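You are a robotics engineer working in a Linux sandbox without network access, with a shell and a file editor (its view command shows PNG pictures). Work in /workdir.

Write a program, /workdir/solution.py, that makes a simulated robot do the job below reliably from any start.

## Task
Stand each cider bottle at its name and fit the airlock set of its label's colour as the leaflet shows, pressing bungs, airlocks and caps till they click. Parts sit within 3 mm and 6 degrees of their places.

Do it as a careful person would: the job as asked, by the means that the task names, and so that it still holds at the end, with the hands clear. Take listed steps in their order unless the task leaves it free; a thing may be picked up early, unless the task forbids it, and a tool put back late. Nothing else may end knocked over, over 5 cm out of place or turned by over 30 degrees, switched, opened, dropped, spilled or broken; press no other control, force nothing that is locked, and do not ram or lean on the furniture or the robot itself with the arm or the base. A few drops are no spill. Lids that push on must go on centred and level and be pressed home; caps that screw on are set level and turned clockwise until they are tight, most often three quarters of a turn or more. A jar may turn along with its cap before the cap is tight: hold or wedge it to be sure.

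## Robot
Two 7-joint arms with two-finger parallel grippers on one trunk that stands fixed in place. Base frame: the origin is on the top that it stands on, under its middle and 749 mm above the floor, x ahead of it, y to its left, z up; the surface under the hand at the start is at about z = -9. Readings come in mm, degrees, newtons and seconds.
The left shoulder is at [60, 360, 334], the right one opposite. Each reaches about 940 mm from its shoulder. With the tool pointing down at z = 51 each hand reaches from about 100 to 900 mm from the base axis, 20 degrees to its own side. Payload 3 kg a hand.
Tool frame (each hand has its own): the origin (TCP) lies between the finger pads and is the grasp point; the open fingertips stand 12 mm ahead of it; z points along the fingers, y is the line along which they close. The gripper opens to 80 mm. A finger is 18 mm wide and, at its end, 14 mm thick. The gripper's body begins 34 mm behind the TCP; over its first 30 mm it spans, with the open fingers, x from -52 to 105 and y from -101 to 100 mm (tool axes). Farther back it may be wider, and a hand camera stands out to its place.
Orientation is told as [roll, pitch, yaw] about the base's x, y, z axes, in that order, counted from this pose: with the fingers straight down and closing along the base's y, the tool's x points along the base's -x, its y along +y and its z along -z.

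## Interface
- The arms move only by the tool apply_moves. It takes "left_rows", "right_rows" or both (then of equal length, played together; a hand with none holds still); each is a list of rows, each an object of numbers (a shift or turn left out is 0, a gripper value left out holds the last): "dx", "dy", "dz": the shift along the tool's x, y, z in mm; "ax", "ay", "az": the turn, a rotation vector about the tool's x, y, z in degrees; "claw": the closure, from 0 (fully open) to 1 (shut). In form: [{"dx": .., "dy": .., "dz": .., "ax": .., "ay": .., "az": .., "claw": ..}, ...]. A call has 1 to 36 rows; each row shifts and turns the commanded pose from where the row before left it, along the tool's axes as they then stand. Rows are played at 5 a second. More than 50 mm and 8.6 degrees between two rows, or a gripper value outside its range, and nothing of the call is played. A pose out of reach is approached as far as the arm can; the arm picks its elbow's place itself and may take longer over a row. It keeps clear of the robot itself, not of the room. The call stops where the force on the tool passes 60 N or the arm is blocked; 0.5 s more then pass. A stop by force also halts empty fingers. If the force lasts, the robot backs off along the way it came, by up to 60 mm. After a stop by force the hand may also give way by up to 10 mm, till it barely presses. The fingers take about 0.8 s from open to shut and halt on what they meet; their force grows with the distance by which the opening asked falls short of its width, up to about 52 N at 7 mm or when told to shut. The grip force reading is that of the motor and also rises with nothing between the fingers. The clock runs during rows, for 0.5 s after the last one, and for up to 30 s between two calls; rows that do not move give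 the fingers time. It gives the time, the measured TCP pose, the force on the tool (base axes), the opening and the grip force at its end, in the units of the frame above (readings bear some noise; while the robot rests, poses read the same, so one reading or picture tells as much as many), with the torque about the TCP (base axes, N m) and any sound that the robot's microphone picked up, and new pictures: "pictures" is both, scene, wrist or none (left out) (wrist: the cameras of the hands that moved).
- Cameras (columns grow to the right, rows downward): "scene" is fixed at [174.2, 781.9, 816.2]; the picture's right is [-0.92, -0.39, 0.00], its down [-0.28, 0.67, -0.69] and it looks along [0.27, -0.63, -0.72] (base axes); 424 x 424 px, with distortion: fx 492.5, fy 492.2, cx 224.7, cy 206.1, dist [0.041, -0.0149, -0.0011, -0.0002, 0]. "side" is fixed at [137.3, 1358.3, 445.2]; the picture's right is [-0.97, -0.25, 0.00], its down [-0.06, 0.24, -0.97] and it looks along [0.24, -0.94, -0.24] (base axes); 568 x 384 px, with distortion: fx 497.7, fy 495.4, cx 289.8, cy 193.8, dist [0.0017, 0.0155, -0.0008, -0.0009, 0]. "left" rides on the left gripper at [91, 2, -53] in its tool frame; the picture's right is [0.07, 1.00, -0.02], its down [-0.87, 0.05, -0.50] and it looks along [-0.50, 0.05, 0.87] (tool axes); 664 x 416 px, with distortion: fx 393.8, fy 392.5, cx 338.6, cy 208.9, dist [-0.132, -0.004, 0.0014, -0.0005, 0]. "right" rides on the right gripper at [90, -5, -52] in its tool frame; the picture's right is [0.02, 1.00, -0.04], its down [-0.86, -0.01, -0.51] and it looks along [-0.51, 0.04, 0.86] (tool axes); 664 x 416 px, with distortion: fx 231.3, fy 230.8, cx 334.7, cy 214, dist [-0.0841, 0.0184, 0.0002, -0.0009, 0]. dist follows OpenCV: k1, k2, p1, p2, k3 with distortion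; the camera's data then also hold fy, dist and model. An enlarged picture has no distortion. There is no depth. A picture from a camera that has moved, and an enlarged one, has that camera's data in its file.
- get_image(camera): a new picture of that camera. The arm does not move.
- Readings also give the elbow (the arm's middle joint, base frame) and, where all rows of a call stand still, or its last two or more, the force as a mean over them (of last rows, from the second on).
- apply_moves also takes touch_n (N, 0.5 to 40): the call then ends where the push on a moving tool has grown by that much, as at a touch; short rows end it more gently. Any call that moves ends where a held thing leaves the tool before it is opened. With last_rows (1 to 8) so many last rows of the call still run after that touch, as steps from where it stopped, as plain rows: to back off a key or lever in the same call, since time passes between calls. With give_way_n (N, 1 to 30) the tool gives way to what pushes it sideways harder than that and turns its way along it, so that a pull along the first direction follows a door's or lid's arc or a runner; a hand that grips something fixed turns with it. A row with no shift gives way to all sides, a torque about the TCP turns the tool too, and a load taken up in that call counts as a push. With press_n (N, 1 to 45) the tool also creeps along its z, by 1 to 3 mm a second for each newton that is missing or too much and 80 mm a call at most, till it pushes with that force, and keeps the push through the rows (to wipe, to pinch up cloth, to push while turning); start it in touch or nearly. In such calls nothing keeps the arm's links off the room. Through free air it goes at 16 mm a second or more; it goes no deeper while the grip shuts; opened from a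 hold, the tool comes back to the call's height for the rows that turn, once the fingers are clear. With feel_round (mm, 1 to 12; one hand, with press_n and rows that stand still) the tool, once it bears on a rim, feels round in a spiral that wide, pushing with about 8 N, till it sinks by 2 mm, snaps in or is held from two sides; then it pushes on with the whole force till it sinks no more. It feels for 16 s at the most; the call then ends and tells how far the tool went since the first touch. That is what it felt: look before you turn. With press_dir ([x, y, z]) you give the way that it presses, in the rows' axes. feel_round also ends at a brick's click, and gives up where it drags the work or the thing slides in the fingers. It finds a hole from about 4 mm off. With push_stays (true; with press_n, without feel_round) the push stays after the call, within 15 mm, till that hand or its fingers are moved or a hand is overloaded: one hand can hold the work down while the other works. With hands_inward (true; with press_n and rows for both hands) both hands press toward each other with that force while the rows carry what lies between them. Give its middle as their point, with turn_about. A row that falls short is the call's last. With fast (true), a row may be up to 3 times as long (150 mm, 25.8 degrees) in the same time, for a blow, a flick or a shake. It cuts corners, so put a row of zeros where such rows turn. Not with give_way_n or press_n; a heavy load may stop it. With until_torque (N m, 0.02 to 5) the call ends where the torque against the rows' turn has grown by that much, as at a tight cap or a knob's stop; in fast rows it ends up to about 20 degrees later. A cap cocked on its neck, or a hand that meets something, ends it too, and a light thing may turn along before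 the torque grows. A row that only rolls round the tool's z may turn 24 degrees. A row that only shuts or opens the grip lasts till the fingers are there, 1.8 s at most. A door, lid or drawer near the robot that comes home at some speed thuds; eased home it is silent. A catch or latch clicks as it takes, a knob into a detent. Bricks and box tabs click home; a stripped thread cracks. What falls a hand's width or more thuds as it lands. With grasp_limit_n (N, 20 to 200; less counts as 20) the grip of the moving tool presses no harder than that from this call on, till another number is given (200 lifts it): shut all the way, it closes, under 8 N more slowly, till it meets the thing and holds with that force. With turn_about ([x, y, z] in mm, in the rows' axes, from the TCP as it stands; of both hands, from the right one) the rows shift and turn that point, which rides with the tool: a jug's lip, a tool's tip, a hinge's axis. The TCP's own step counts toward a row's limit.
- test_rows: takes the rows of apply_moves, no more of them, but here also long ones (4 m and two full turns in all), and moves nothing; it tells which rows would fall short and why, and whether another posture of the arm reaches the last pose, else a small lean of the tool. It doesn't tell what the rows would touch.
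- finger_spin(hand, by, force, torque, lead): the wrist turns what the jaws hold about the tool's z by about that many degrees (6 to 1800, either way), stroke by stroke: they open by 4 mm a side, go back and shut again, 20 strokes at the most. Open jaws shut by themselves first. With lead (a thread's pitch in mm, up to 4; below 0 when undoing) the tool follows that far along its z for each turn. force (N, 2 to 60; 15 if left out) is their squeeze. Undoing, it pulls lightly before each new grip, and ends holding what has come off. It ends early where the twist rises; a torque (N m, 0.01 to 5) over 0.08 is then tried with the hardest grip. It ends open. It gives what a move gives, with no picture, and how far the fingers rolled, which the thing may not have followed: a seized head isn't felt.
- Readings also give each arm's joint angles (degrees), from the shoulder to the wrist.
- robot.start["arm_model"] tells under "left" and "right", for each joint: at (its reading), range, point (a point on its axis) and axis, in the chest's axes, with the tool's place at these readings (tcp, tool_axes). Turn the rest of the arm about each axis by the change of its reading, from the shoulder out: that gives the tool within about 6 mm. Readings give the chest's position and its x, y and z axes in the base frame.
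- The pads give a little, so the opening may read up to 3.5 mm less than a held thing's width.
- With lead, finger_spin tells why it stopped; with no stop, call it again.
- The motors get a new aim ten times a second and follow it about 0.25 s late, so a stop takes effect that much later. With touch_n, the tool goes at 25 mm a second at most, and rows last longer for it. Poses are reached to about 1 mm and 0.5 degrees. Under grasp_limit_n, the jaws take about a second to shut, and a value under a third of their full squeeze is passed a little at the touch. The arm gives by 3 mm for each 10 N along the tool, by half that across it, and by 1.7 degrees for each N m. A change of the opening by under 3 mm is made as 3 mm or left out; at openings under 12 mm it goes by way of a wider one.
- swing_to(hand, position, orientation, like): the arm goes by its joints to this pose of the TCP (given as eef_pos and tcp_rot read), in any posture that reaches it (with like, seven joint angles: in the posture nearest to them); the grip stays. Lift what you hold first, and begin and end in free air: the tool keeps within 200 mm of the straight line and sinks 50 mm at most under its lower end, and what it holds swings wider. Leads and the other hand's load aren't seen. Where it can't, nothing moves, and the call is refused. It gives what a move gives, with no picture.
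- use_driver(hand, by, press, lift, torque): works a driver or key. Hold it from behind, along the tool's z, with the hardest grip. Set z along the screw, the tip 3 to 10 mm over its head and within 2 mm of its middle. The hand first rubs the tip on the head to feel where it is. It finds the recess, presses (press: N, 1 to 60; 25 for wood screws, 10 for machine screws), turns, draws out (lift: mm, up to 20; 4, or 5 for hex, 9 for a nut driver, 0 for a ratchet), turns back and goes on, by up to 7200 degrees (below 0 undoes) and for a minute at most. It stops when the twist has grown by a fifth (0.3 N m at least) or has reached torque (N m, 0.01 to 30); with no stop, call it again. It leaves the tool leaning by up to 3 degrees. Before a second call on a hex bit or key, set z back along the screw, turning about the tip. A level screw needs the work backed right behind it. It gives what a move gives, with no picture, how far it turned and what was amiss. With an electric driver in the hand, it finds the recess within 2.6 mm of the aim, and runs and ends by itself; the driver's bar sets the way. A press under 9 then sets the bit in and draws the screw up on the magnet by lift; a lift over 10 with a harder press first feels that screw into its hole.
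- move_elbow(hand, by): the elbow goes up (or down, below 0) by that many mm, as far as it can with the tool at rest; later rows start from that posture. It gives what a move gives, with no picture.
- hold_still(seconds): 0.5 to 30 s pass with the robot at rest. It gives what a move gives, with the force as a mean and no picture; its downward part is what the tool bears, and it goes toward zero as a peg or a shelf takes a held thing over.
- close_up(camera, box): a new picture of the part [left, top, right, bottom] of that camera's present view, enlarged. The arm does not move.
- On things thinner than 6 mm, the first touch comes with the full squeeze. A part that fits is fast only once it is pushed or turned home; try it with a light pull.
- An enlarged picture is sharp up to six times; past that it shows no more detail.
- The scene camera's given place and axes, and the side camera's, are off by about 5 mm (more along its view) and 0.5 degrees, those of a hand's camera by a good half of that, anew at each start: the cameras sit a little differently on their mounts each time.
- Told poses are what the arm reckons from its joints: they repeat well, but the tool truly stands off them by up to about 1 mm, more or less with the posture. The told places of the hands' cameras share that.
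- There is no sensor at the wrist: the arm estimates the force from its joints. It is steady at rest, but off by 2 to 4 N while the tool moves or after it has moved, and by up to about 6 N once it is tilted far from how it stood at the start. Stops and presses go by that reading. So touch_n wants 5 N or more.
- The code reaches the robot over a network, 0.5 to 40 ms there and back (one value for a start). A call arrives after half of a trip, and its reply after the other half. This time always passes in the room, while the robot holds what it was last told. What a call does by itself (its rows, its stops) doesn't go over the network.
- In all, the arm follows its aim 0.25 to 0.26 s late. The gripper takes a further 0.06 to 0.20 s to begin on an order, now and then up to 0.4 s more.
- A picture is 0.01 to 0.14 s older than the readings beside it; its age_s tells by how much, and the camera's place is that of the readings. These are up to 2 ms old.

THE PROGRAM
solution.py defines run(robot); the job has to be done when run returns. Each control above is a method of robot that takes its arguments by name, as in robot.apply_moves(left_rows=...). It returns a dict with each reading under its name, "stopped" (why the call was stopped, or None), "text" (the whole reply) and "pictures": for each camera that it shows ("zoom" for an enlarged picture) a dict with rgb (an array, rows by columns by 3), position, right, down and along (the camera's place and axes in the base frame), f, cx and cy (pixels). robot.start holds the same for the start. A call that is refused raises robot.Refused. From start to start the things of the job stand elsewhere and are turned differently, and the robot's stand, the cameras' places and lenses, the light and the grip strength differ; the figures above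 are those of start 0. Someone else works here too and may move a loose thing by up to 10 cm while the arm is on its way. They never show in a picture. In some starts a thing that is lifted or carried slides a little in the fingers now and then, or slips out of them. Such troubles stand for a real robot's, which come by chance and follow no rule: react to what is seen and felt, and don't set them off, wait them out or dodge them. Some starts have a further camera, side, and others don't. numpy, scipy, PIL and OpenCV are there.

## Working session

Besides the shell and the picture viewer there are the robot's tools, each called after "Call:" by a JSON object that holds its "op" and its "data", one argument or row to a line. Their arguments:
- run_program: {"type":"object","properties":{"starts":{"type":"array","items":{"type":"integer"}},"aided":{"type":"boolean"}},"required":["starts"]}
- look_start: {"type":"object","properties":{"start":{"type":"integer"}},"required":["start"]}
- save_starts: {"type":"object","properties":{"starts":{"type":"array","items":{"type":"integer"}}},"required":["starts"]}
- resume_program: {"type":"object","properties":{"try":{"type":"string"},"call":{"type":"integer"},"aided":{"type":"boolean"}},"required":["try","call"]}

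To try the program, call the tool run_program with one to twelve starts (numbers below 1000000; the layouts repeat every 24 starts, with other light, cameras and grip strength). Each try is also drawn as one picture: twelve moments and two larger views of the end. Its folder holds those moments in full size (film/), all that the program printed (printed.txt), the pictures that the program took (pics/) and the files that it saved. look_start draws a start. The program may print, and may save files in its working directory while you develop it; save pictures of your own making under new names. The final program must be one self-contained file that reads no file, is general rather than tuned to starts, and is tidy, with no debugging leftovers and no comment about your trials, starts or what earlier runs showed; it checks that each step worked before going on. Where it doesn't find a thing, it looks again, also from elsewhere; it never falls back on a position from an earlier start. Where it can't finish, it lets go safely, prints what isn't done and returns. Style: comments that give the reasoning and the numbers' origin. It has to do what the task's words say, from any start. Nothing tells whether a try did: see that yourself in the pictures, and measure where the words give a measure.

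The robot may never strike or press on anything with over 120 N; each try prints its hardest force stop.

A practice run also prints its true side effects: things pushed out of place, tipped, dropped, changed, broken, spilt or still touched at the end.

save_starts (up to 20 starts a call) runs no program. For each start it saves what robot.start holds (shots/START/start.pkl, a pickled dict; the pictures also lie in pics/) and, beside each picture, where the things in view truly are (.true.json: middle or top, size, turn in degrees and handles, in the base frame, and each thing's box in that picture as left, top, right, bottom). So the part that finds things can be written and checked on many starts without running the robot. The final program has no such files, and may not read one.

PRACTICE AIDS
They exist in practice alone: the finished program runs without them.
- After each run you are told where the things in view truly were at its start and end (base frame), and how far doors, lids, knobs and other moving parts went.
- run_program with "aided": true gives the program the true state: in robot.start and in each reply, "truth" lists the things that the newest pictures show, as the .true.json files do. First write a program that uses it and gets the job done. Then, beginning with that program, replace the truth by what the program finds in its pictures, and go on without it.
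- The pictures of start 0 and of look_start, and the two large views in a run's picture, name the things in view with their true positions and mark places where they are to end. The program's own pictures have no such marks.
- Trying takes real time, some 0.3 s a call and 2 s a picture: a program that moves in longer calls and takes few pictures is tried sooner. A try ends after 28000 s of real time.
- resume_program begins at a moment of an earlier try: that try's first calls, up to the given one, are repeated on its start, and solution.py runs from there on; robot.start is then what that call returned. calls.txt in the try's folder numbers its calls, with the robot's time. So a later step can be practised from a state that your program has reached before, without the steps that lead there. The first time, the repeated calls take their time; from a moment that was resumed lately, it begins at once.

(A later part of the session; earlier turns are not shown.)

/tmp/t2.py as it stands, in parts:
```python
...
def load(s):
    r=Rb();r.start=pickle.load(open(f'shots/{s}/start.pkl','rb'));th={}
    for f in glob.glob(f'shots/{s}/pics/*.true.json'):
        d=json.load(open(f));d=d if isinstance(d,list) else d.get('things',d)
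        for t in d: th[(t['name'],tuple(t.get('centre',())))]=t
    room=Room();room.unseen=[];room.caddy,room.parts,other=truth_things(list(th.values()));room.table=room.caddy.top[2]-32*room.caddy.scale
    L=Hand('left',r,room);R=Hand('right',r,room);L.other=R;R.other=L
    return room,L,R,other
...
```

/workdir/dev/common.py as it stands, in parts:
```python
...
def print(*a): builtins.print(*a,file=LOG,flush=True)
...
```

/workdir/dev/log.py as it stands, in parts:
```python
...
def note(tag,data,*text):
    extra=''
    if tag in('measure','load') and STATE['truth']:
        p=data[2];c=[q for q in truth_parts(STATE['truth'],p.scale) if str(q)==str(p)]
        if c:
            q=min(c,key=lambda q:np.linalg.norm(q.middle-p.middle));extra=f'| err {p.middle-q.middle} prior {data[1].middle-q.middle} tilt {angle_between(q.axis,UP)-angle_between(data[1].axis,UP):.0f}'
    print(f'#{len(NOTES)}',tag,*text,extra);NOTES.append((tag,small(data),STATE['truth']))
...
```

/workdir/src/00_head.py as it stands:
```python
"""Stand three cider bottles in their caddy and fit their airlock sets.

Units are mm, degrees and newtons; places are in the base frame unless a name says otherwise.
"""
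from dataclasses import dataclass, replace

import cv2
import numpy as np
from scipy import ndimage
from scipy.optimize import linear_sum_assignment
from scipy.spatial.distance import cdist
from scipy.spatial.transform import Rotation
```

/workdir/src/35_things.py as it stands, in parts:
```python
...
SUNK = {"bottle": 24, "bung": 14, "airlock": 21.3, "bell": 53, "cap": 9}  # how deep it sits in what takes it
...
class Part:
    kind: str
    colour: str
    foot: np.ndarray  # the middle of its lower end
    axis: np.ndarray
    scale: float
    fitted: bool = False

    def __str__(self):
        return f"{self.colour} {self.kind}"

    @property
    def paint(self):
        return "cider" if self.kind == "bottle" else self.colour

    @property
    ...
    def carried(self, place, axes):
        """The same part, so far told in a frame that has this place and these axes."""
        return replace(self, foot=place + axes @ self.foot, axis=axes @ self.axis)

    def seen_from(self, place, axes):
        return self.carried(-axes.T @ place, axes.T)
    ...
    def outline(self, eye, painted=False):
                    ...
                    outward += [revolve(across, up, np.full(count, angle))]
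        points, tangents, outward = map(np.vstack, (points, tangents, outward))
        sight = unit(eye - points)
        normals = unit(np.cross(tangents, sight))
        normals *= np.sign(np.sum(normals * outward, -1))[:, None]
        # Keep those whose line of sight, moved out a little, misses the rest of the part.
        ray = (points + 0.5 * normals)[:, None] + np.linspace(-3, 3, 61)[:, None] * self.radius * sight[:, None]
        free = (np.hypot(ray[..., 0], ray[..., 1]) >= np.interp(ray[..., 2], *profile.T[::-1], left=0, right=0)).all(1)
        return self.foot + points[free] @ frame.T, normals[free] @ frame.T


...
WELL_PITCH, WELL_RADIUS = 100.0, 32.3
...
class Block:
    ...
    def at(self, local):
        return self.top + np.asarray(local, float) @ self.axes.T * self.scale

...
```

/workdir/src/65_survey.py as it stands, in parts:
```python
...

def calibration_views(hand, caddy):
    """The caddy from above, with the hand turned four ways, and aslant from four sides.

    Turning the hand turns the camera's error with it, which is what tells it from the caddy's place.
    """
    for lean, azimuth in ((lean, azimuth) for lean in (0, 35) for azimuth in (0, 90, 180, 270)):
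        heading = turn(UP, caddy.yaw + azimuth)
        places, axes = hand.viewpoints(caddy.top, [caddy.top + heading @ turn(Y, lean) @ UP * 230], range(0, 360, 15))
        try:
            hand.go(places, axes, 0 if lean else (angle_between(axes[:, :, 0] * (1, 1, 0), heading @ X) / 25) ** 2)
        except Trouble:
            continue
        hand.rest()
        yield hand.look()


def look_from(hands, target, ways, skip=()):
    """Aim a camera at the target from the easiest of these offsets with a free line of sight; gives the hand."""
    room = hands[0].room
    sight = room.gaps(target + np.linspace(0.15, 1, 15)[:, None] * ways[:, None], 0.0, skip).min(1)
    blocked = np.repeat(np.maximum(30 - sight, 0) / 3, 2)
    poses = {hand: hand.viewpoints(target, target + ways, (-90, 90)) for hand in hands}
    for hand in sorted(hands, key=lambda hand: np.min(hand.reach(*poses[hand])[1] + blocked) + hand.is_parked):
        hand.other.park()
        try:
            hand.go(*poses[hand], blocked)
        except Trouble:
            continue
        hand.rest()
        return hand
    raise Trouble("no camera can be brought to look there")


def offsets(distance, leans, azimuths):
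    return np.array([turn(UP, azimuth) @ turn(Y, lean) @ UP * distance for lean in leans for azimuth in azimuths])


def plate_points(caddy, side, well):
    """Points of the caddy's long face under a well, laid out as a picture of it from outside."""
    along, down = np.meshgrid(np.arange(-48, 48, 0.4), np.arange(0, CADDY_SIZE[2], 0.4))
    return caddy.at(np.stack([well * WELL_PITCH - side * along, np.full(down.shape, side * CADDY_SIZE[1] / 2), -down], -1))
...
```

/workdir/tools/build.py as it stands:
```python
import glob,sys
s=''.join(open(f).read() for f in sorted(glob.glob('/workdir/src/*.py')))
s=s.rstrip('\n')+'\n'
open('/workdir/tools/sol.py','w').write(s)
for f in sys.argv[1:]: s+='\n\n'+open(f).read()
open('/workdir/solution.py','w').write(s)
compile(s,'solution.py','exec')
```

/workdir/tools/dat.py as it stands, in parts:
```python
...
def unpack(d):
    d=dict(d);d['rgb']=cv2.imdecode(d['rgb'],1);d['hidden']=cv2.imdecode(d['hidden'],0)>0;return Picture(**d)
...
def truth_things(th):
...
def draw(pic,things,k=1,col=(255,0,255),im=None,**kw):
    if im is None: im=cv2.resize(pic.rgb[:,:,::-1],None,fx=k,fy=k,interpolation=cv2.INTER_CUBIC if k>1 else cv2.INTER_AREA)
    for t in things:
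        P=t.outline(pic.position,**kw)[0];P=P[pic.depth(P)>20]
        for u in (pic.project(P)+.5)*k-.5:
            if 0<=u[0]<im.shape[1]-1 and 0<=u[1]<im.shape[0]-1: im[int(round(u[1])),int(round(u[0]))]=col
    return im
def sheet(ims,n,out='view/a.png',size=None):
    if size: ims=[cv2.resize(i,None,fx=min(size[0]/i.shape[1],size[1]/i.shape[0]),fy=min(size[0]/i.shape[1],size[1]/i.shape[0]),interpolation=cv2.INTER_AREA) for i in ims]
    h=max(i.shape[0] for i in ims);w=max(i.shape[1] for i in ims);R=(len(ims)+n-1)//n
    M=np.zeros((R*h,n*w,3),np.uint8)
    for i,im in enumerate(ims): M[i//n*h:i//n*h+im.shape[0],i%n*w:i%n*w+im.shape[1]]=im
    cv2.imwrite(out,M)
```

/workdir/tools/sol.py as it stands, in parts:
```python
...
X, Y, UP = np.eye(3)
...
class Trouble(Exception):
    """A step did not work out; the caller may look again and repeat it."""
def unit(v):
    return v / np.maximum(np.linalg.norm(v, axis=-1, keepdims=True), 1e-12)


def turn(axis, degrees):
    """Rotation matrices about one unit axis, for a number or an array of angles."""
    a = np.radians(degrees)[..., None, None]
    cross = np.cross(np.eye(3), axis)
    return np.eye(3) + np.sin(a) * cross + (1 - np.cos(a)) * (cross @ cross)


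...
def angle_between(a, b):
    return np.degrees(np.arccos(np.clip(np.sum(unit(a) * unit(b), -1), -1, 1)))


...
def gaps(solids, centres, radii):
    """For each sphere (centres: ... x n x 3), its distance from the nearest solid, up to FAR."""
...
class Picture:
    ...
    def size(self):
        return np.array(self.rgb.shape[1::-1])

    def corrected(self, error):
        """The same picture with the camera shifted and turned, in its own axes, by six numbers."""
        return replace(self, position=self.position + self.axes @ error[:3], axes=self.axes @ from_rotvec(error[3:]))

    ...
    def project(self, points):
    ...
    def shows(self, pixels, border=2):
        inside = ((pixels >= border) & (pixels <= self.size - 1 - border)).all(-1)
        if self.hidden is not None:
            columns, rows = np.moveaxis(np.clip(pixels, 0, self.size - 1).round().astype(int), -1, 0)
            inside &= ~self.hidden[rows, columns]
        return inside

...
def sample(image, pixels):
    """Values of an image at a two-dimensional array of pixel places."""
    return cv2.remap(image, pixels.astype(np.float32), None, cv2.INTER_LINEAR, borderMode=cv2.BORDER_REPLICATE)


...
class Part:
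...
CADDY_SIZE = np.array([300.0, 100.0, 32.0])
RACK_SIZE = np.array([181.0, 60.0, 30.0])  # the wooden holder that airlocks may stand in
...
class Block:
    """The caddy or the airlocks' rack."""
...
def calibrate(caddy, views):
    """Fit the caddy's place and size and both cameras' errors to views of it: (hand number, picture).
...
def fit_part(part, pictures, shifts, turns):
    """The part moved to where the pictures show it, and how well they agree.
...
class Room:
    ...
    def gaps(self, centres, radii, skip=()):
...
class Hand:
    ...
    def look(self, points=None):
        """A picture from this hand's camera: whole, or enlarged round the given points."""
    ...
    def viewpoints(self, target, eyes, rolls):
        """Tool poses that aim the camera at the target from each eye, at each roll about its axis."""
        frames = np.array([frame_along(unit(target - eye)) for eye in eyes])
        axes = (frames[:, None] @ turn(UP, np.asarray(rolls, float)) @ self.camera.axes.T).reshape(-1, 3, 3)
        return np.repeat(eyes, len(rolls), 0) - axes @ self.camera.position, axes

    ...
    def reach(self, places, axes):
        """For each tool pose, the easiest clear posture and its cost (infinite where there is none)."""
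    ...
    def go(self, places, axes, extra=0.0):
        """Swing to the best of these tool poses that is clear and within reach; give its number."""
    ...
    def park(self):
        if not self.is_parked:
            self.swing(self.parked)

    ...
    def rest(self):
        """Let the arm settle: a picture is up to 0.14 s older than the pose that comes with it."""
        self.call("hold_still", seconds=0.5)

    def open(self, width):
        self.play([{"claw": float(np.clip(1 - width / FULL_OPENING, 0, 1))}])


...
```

```bash
cd /workdir && cat > tools/lg.sh <<'EOF'
#!/bin/bash
sed -e 's/np.float64(\([^)]*\))/\1/g; s/array(\(\[[^]]*\]\))/\1/g; s/  */ /g; s/\[ /[/g; s/\. / /g; s/\.\]/]/g; s/\.,/,/g; s/stopped in row/row/; s/ (\(left\|right\) hand):/:/' runs/$1/log.txt
EOF
chmod +x tools/lg.sh; tools/lg.sh 012_start0 | grep -v "^ [0-9]" | cut -c1-250 | head -60; for s in 2 5; do tools/lg.sh 012_start$s | grep "measure.*bottle\|calib" | cut -c1-160 | head -9; done
```

```text
#0 start 
#1 survey 
 REFUSED 100 swing_to it found no way there; nothing moved [334 303 166]
 REFUSED 102 swing_to it found no way there; nothing moved [334 303 166]
#2 calibrated Block(size=[300, 100, 32], top=[335.2, 257.2, 22.8], yaw=74.59939605755757, scale=0.9732094114946648) [[-3.7 -1.1 2.7 -0.1 -0 -0 ]
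 [3.4 1.8 4.6 -0.2 0.1 0 ]] 0.9886719691491925 14 
#3 rack Block(size=[181, 60, 30], top=[403.3, -150.9, 19.9], yaw=76.13798178117186, scale=0.9732094114946648) 0.6787878787878788 
#4 found [('green bottle', 0.69, [408, 468, 65]), ('yellow bottle', 0.75, [506, 368, 65]), ('red bottle', 0.7, [510, 472, 65])] 
#5 found [('green bung', 0.72, [341, 48, 4]), ('yellow bung', 0.77, [161, 100, 4]), ('red bung', 0.71, [394, 45, 4]), ('green airlock', 0.61, [337, -246, 8]), ('yellow airlock', 0.62, [481, -19, 8]), ('red airlock', 0.72, [493, -163, 8]), ('green cap
#6 found [('white bell', 0.83, [315, -4, 8]), ('white bell', 0.81, [467, 183, 8]), ('white bell', 0.8, [462, -266, 8])] 
#7 plates 9.0 0.0 
#8 plan green bottle left 3.9 [2.6 0 -9.7] 
#9 measure green bottle [-1 0.7 1.5] 0.68 0.75 | err [-1 -0.2 1.1] prior [0 -1 -0.3] tilt 0
#10 load green bottle [1 0.1 0.5] 0.5 0.76 | err [-0.9 -0 0.6] prior [-0.5 0 0.9] tilt 0
#11 load green bottle [1.5 -0.2 0.7] 0.5 0.83 | err [-0.7 0.7 0.6] prior [0.1 0.2 0.9] tilt -0
#12 caddy [-0.7 -1.3 0.2] 0.83 
#13 touch [0.1 -0.2 1.8] 
#14 measure green bottle [0.5 -1.4 0.7] 0.15 0.56 | err [-0.1 -0 0.2] prior [-0.6 1.4 -0.6] tilt 0
#15 done green bottle 
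#16 plan yellow bottle left 4.5 [2.6 0 -9.7] 
#17 measure yellow bottle [-0.1 0.8 1.9] 0.72 0.83 | err [-1.1 -0.2 1.5] prior [-1 -1 -0.3] tilt 0
#18 load yellow bottle [-0.4 0.3 0.6] 0.0 0.81 | err [-1.1 0.6 0.4] prior [-1.4 0.3 1.1] tilt 0
#19 load yellow bottle [0.4 -0.1 0.7] 0.1 0.79 | err [-1.6 0.6 0.8] prior [-1.2 0.6 1.4] tilt -0
#20 caddy [-0.1 -0 0.2] 0.66 
#21 touch [-0.3 0.3 2 ] 
#22 measure yellow bottle [-0.3 0.3 2.1] 0.1 0.67 | err [-1.1 0.6 1.5] prior [-0.8 0.2 -0.6] tilt 0
#23 done yellow bottle 
#24 plan red bottle left 4.0 [2.6 0 -9.7] 
#25 measure red bottle [1.7 1.3 1.1] 0.61 0.69 | err [-1.3 0.3 0.8] prior [-3 -1 -0.3] tilt 0
#26 load red bottle [0.2 -0.1 0.8] 0.4 0.77 | err [-1 -0.5 -0.3] prior [-0.2 0.1 0.5] tilt -0
#27 load red bottle [1.6 0.2 0.2] 0.2 0.79 | err [-2.1 0.2 0.7] prior [-0.7 0 0.5] tilt -0
#28 caddy [0.3 1.5 -0.1] 0.45 
#29 touch [0.2 0.3 1.4] 
#30 measure red bottle [-0.3 0.1 1.2] 0.05 0.5 | err [-1.2 0.2 0.7] prior [-0.9 0.1 -0.6] tilt 0
#31 done red bottle 
#32 plan green bung right 1.3 [0 0 -10] 
#33 measure green bung [-13.6 1.5 0.1] 0.0 0.13 | err [-64.6 -66.5 0.5] prior [-51 -68 0.3] tilt 0
#34 TROUBLE the green bung is not where it was 
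#35 look_for green bung [0.9482804073361621] [389 115 4.3] 
#36 plan green bung right 2.2 [0 0 -10] 
#37 measure green bung [0.7 1.8 -1.1] 0.98 0.98 | err [-2.3 0.8 -0.8] prior [-3 -1 0.3] tilt 0
#38 load green bung [-4.5 0.4 3.3] 2.7 0.26 | err [-3.3 5.7 -4 ] prior [-1.1 1.1 -0.6] tilt 0
#39 load green bung [-0.7 2.3 0.6] 4.7 0.58 | err [-2.2 -1.3 -2.2] prior [-1 0.7 -1.6] tilt 1
#40 measure green bottle [-1.6 0.2 1.1] 0.09 0.73 | err [-1.7 0.2 1.2] prior [-0.1 -0 0.2] tilt 0
#41 TROUBLE the green bottle is not where it was 
#42 look_for green bung [] [389.7 116.8 3.2] 
#43 look_for green bung [] [389.7 116.8 3.2] 
#44 look_for green bung [] [389.7 116.8 3.2] 
#45 plan green bung right 2.4 [0 0 -10] 
#46 measure green bung [-2.3 9 -0.1] 0.0 0.07 | err [-216.6 38.8 0.1] prior [-214.3 29.8 0.2] tilt 69
#47 TROUBLE the green bung is not where it was 
#48 look_for green bung [] [389.7 116.8 3.2] 
#49 look_for green bung [] [389.7 116.8 3.2] 
#50 look_for green bung [] [389.7 116.8 3.2] 
#51 plan yellow bung right 0.7 [0 0 -10] 
#52 measure yellow bung [-1.6 1.3 -0.9] 0.98 0.98 | err [-1.6 1.3 -0.6] prior [0 0 0.3] tilt 0
#53 load yellow bung [-5.9 0.7 4.3] 0.6 0.29 | err [-1.9 6.9 -5.3] prior [-1.2 0.9 -1 ] tilt -0
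#54 load yellow bung [-4.4 0.7 3.5] 2.1 0.25 | err [-3.6 5.1 -3.9] prior [-1.3 0.7 -0.4] tilt -0
#55 measure yellow bottle [-0.7 0.4 1.9] 0.1 0.62 | err [-1.5 0.6 1.4] prior [-0.8 0.2 -0.6] tilt 0
#56 TROUBLE the yellow bottle is not where it was 
#2 calibrated Block(size=[300, 100, 32], top=[196.7, 151.4, 29.7], yaw=5.5971704687504555, scale=0.9594591048909882) [[2.5 -1.2 1.4 -0.1 -0.3 0.1]
#9 measure green bottle [-2.2 1.6 2.8] 0.88 0.74 | err [-1.2 0.5 1.8] prior [1 -1 -1] tilt 0
#14 measure green bottle [-0.6 1.2 2.1] 0.42 0.7 | err [-0.4 1.3 0.7] prior [0.2 0.1 -1.3] tilt 0
#17 measure yellow bottle [1.9 0.9 2.2] 0.8 0.75 | err [1.8 2 1.2] prior [-0 1.1 -1 ] tilt 0
#22 measure yellow bottle [0.4 0.1 1.7] 0.25 0.69 | err [-0.9 0.5 0.4] prior [-1.3 0.4 -1.3] tilt 0
#25 measure red bottle [0.3 2.2 1.8] 0.64 0.77 | err [0.1 1.2 0.8] prior [-0.2 -0.9 -1 ] tilt 0
#30 measure red bottle [-0.1 -0.3 1.5] -0.02 0.72 | err [0.1 0.5 0.2] prior [0.2 0.8 -1.3] tilt 0
#36 measure green bottle [0.9 0 0.1] 0.07 0.73 | err [0.5 1.3 0.8] prior [-0.4 1.3 0.7] tilt 0
#57 measure yellow bottle [0.3 -0.1 1 ] 0.12 0.83 | err [-0.5 0.4 1.4] prior [-0.9 0.5 0.4] tilt 0
#2 calibrated Block(size=[300, 100, 32], top=[254.1, 174.9, 23.3], yaw=173.2078770326934, scale=0.9711322191748958) [[-0.4 -1.2 -0.4 -0.2 -0.1 -0.1]
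#9 measure green bottle [0.9 -0.3 -0 ] 0.82 0.73 | err [-0.1 0.7 -1 ] prior [-1 1 -1] tilt 0
#14 measure green bottle [-1.4 1.6 1 ] 0.35 0.6 | err [0.2 -0 0.8] prior [1.7 -1.6 -0.2] tilt 0
#17 measure yellow bottle [1.2 -1 1.4] 0.92 0.78 | err [1.2 0 0.4] prior [-0 1 -1] tilt 0
#22 measure yellow bottle [-1.1 1.4 1.1] 0.23 0.6 | err [1 1.2 1 ] prior [2.1 -0.1 -0.2] tilt 0
#25 measure red bottle [0.4 -2.1 1.7] 0.7 0.79 | err [0.4 0.9 0.7] prior [0 3 -1] tilt 0
#30 measure red bottle [-0.1 0.9 1 ] 0.18 0.48 | err [0.4 0.3 0.8] prior [0.5 -0.6 -0.2] tilt 0
#36 measure green bottle [0.3 0.5 0.4] -0.0 0.71 | err [0.6 0.5 1.3] prior [0.2 -0 0.8] tilt 0
```

```bash
cd /workdir && cat >> tools/dat.py <<'EOF'
def big(x):
    if isinstance(x,(tuple,list)):
        if len(x)==2 and isinstance(x[0],str):
            if x[0]=='Picture': return unpack(x[1])
            if x[0]=='Part': return Part(**{k:v for k,v in x[1].items() if k in Part.__dataclass_fields__})
            if x[0]=='Block': return Block(**{**x[1],'size':CADDY_SIZE if x[1]['size'][0]>250 else RACK_SIZE})
        return [big(v) for v in x]
    return x
def notes(run): return pickle.load(open(f'/workdir/runs/{run}/notes.pkl','rb'))
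def label(im,t): im=np.ascontiguousarray(im);cv2.putText(im,t,(4,22),0,0.8,(255,0,255),2);return im
np.set_printoptions(precision=2,suppress=True,linewidth=200)
EOF
cat > /tmp/t14.py <<'EOF'
import sys;sys.path.insert(0,'tools')
from dat import *
ims=[];pl=[]
for r in('012_start0','012_start2','012_start5'):
    N=notes(r);pl.append(np.hstack([n[1] for n in N if n[0]=='plates'][0])[:,:,::-1])
    L=[(i,big(n[1])) for i,n in enumerate(N) if n[0]=='load' and n[1][1][1]['kind']=='bung'][:1]
    for i,d in L:
        im=draw(d[0],[d[1]]);im[d[0].hidden]=im[d[0].hidden]*.7+(60,0,0);ims.append(label(im,f'{r} {i} w{d[5]}'))
    i,d=[(i,big(n[1])) for i,n in enumerate(N) if n[0]=='measure' and n[1][1][1]['kind']=='bottle'][6];ims.append(label(draw(d[0],[d[2]]),str(i)))
sheet([np.vstack(pl)]+ims,3,size=(530,330))
EOF
python3 /tmp/t14.py
```

```text
(no output)
```

View /workdir/view/a.png

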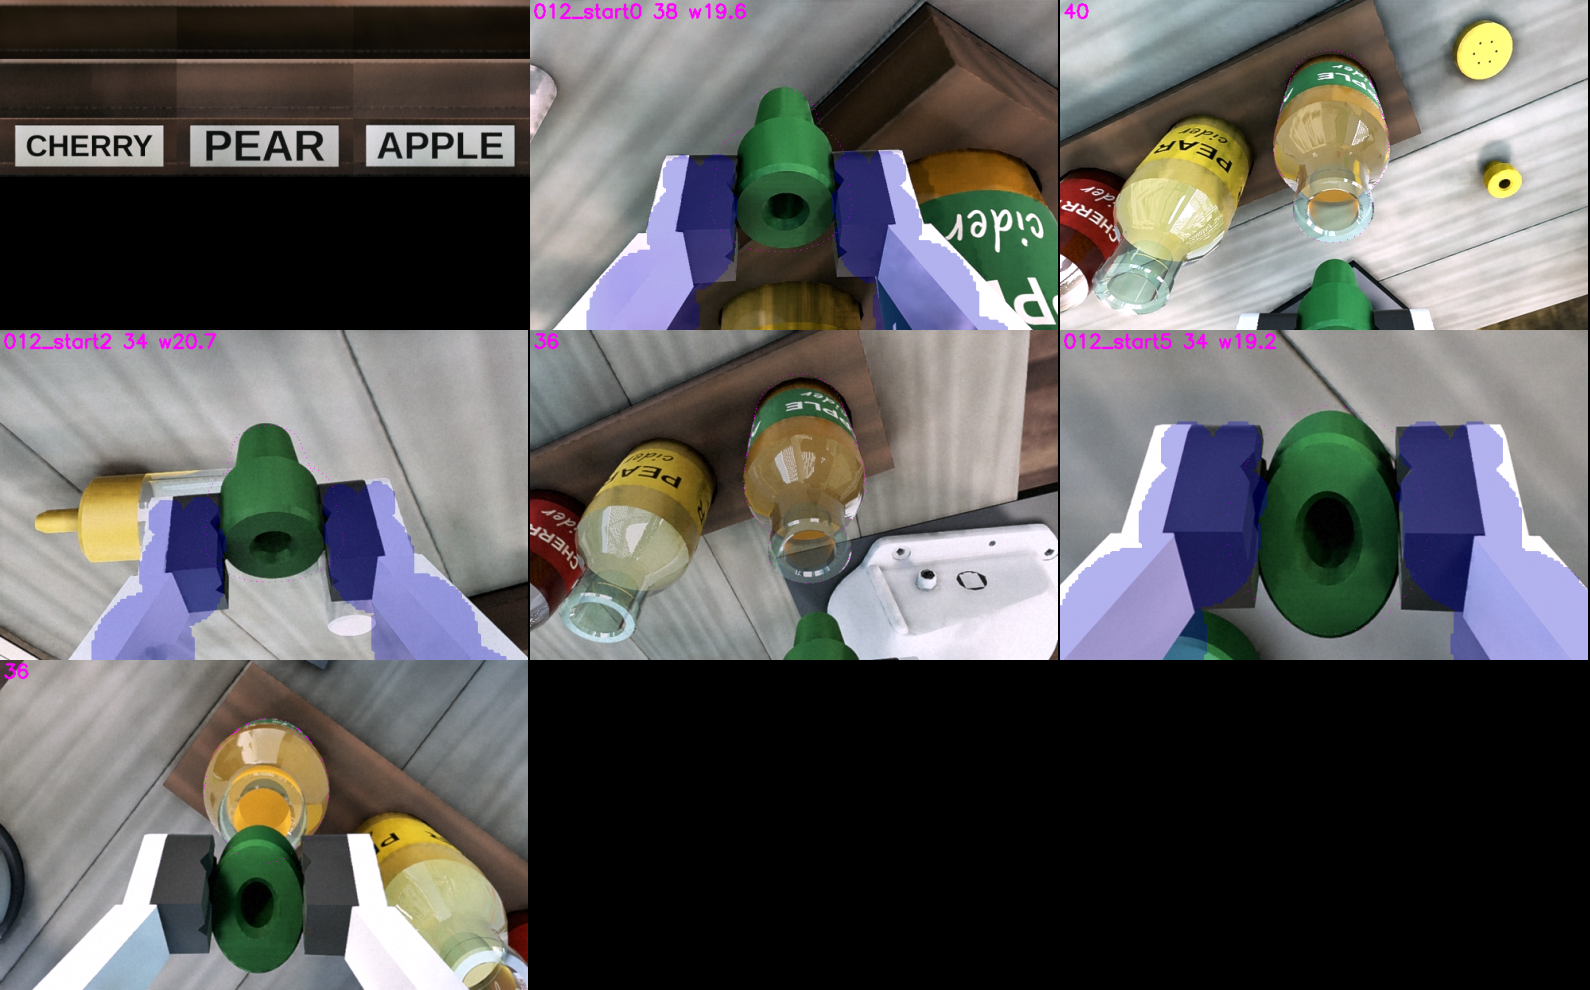

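```bash
cd /workdir && python3 - <<'EOF'
p='/workdir/src/35_things.py';s=open(p).read()
s=s.replace("    fitted: bool = False\n",'''    state: str = "missing"  # or loose, held, fitted
    clicked: bool = False
    squash: tuple = (0.0, 0.0, 0.0)  # in a grip: along the jaws, by the share of its width that it has lost
''')
s=s.replace("axis=axes @ self.axis)\n\n    def seen_from","axis=axes @ self.axis, squash=axes @ self.squash)\n\n    def seen_from")
s=s.replace('''        return self.foot + points[free] @ frame.T, normals[free] @ frame.T
''','''        free &= (self.state != "fitted") | (points[:, 2] > SUNK[self.kind] * self.scale - 0.5)
        points = points[free] @ frame.T
        return self.foot + points - np.outer(points @ self.squash, unit(self.squash)), normals[free] @ frame.T
''')
open(p,'w').write(s)

p='/workdir/src/65_survey.py';s=open(p).read()
old=s[s.index("def calibration_views"):]
new='''def calibration_views(hand, caddy):
    """The caddy from above, with the hand turned four ways, and aslant from four sides.

    Turning the hand turns the camera's error with it, which tells it from the caddy's place;
    near and far views tell an error along the camera's axis from the caddy's size.
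    """
    for lean, azimuth, distance in ((0, 0, 250), (0, 90, 150), (0, 180, 250), (0, 270, 150),
                                    (35, 270, 230), (35, 180, 230), (35, 90, 230), (35, 0, 230)):
        heading = turn(UP, caddy.yaw + azimuth) @ X
        places, axes = hand.viewpoints(caddy.top, caddy.top + offsets([distance], [lean], [caddy.yaw + azimuth]),
                                       range(0, 360, 15))
        try:
            hand.go(places, axes, 0 if lean else (angle_between(axes[:, :, 0] * (1, 1, 0), heading) / 25) ** 2)
        except Trouble:
            continue
        hand.rest()
        yield hand.look()


def offsets(distances, leans, azimuths):
    return np.array([turn(UP, azimuth) @ turn(Y, lean) @ UP * distance
                     for distance in distances for lean in leans for azimuth in azimuths])


def look_from(hands, target, ways, skip=(), dislike=0.0):
    """Aim a camera at the target from the easiest of these offsets with a free line of sight; gives the hand."""
    rolls = (-90, 0, 90, 180)
    sight = hands[0].room.gaps(target + np.linspace(0.15, 1, 15)[:, None] * ways[:, None], 0.0, skip).min(1)
    dislike = np.repeat(dislike + np.maximum(30 - sight, 0) / 3, len(rolls))
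    poses = {hand: hand.viewpoints(target, target + ways, rolls) for hand in hands}
    for hand in sorted(hands, key=lambda hand: np.min(hand.reach(*poses[hand])[1] + dislike) + hand.is_parked):
        try:
            hand.other.park()
            hand.go(*poses[hand], dislike)
        except Trouble:
            continue
        hand.rest()
        return hand
    raise Trouble("no camera can be brought to look there")


CIDERS = {"green": "APPLE", "yellow": "PEAR", "red": "CHERRY"}  # what the label of each colour says


def plate_points(caddy, side, well):
    """Points of the caddy's long face under a well, laid out as a picture of it from outside."""
    along, down = np.meshgrid(np.arange(-48, 48, 0.4), np.arange(0, CADDY_SIZE[2], 0.4))
    across = np.full(down.shape, side * CADDY_SIZE[1] / 2)
    return caddy.at(np.stack([well * WELL_PITCH - side * along, across, -down], -1))


def word_shape(ink):
    """Lettering stretched to a standard box and blurred, so that the typeface hardly matters."""
    rows, columns = (np.nonzero(ink.mean(axis) > 0.15 * ink.mean(axis).max())[0] for axis in (1, 0))
    if len(rows) < 5 or len(columns) < 5:
        return np.zeros(96 * 20)
    box = cv2.resize(ink[rows[0]:rows[-1] + 1, columns[0]:columns[-1] + 1], (96, 20), interpolation=cv2.INTER_AREA)
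    return unit((ndimage.gaussian_filter(box, 1.5) - box.mean()).ravel())


def read_plate(picture, points):
    """How much the plate at these points looks like each cider's name, from -1 to 1."""
    pixels = picture.project(points)
    face = sample(picture.rgb, pixels).min(-1).astype(np.float32)
    paper = ndimage.grey_closing(face, (3, 25)).max(0)
    # The plate leaves 6 mm of wood at its sides and 4 mm above and below; it is white, the wood dark.
    inner = np.s_[14:-14, 20:-20]
    if not picture.shows(pixels).all() or np.median(face[inner]) < 1.5 * np.median(face[:, :8]) + 10:
        return np.zeros(len(CIDERS))
    seen = word_shape(np.clip(0.8 - face / (paper + 1), 0, 0.5)[inner])
    return np.array([seen @ word_shape(cv2.putText(np.zeros((80, 400)), name, (10, 65), cv2.FONT_HERSHEY_SIMPLEX,
                                                   2, 1, 8)) for name in CIDERS.values()])


def read_names(hands, caddy, pictures):
    """For each label's colour, the number of the well (-1, 0 or 1) whose plate bears that cider's name."""
    plates = {(side, well): plate_points(caddy, side, well) for side in (-1, 1) for well in (-1, 0, 1)}
    readings = {plate: np.zeros(3) for plate in plates}

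    def read(picture):
        for (side, well), points in plates.items():
            if unit(picture.position - points[0, 0]) @ caddy.axes[:, 1] * side > 0.15:
                readings[side, well] = max(readings[side, well], read_plate(picture, points), key=max)

    def clarity(side):
        return sum(readings[side, well].max() for well in (-1, 0, 1))

    for picture in pictures:
        read(picture)
    note("plates", None, {k: v.round(2).tolist() for k, v in readings.items() if v.any()})
    # Only one side has plates. Those that the pictures so far leave in doubt get a look of their own.
    for side in sorted((-1, 1), key=clarity, reverse=True):
        for well in (0, -1, 1):
            if np.diff(np.sort(readings[side, well]))[-1] < 0.3:
                points = plates[side, well].reshape(-1, 3)
                ways = offsets((210, 330), (20, 35, 50), caddy.yaw + 90 * side + np.arange(-60, 61, 20))
                aslant = 1 - unit(ways) @ caddy.axes[:, 1] * side
                with suppress(Trouble):
                    read(look_from(hands, points.mean(0), ways, [caddy], 20 * aslant).look(points * 1.5 - points.mean(0) / 2))
        if clarity(side) > 1:
            note("plates", None, {k: v.round(2).tolist() for k, v in readings.items() if v.any()})
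            wells, names = linear_sum_assignment([-readings[side, well] for well in (-1, 0, 1)])
            return {list(CIDERS)[name]: well - 1 for well, name in zip(wells, names)}
    raise Trouble("the names on the caddy cannot be read")

'''
s=s.replace(old,new);open(p,'w').write(s)
p='/workdir/src/00_head.py';s=open(p).read()
s=s.replace("from dataclasses","from contextlib import suppress\nfrom dataclasses");open(p,'w').write(s)
EOF
python3 tools/build.py; cat > /tmp/t15.py <<'EOF'
import sys;sys.path.insert(0,'tools')
from dat import *
for s in(0,1,2):
    S=pickle.load(open(f'data/s{s}.pkl','rb'));C,parts,_=truth_things(list(S['truth'].values()))
    near=[(int(h=='right'),Picture(**p)) for h,p in S['calib']];far=[(int(h=='right'),Picture(**a)) for h,a,b in S['survey']]
    same=[v for v in near if np.linalg.norm(v[1].position-C.top)<280]
    print(s,C.scale,[round(calibrate(C,v)[0].scale,4) for v in(near,same,same+far)])
    c,err,ag=calibrate(C,near)
    for side in(-1,1):
        for w in(-1,0,1):
            pts=plate_points(c,side,w);R=[read_plate(p.corrected(err[h]),pts) for h,p in near+far if unit(p.position-pts[0,0])@c.axes[:,1]*side>.15]
            print('  ',side,w,sorted([r.round(2).tolist() for r in R if r.any()],key=max)[::-1][:4])
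for r in('012_start0','012_start2','012_start5'):
    N=notes(r)
    for i,n in [(i,n) for i,n in enumerate(N) if n[0]=='load' and n[1][1][1]['kind']=='bung'][:3]:
        pic,ex,_,pl,ax,op=big(n[1]);o=[]
        for d in(0,1,2):
            ex.squash=ax[:,1]*(1-(op+d)/(2*ex.radius))
            pose,ag=fit_part(ex,[pic],np.diag([2,.6,2])@ax.T,3*ax[None,:,1]);o.append(f'{(pose.foot-ex.foot)@ax} {angle_between(pose.axis,ex.axis):.1f} {ag:.2f}')
        print(r,i,o)
EOF
python3 /tmp/t15.py
```

```text
0 0.99 [np.float64(0.9879), np.float64(0.9827), np.float64(0.9895)]
   -1 -1 [[0.1, -0.03, -0.06]]
   -1 0 [[0.03, 0.06, 0.05]]
   -1 1 [[0.1, -0.17, -0.13]]
   1 -1 []
   1 0 []
   1 1 []
1 0.98 [np.float64(0.9812), np.float64(0.9745), np.float64(0.9801)]
   -1 -1 [[0.65, -0.04, -0.23], [0.04, -0.07, -0.02]]
   -1 0 [[-0.13, 0.69, 0.18], [-0.15, 0.53, 0.15]]
   -1 1 [[-0.05, 0.23, 0.42], [0.19, -0.06, -0.04]]
   1 -1 []
   1 0 []
   1 1 []
2 0.9733333333333334 [np.float64(0.9747), np.float64(0.9701), np.float64(0.9765)]
   -1 -1 [[0.5, -0.13, -0.19], [0.12, -0.03, -0.05]]
   -1 0 [[0.11, 0.12, -0.08]]
   -1 1 [[0.18, -0.23, 0.07]]
   1 -1 []
   1 0 []
   1 1 []
012_start0 38 ['[ 1.14  0.75 -0.  ] 0.5 0.86', '[-0.15  0.8   0.82] 0.5 1.00', '[-1.49  0.77  1.66] 0.5 0.87']
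012_start0 39 ['[ 0.91  0.49 -0.27] 0.3 0.82', '[-0.46  0.55  0.59] 0.4 1.00', '[-1.67  0.6   1.37] 0.4 0.93']
012_start0 53 ['[0.74 0.54 0.51] 0.5 0.89', '[-0.35  0.55  1.23] 0.3 0.96', '[-1.83  0.65  2.11] 0.5 0.80']
012_start2 34 ['[ 0.1  -0.18  0.64] 0.5 0.96', '[-1.34 -0.25  1.44] 0.6 1.00', '[-4.12 -0.33  2.74] 2.2 0.78']
012_start2 35 ['[0.16 0.05 0.51] 0.5 0.96', '[-1.45 -0.02  1.38] 0.7 0.93', '[-4.45 -0.11  2.77] 2.5 0.81']
012_start2 55 ['[ 0.44 -0.16  0.13] 1.0 0.89', '[-0.62 -0.2   0.78] 0.4 0.97', '[-1.47 -0.24  1.37] 0.5 0.90']
012_start5 34 ['[ 2.22  0.29 -0.26] 5.9 0.90', '[-0.15  0.22 -0.16] 1.4 0.98', '[-2.25  0.22 -0.38] 3.3 0.94']
012_start5 35 ['[ 2.31  0.29 -0.1 ] 6.1 0.92', '[-0.09  0.26  0.  ] 1.6 0.96', '[-2.3   0.25 -0.34] 3.8 0.98']
```

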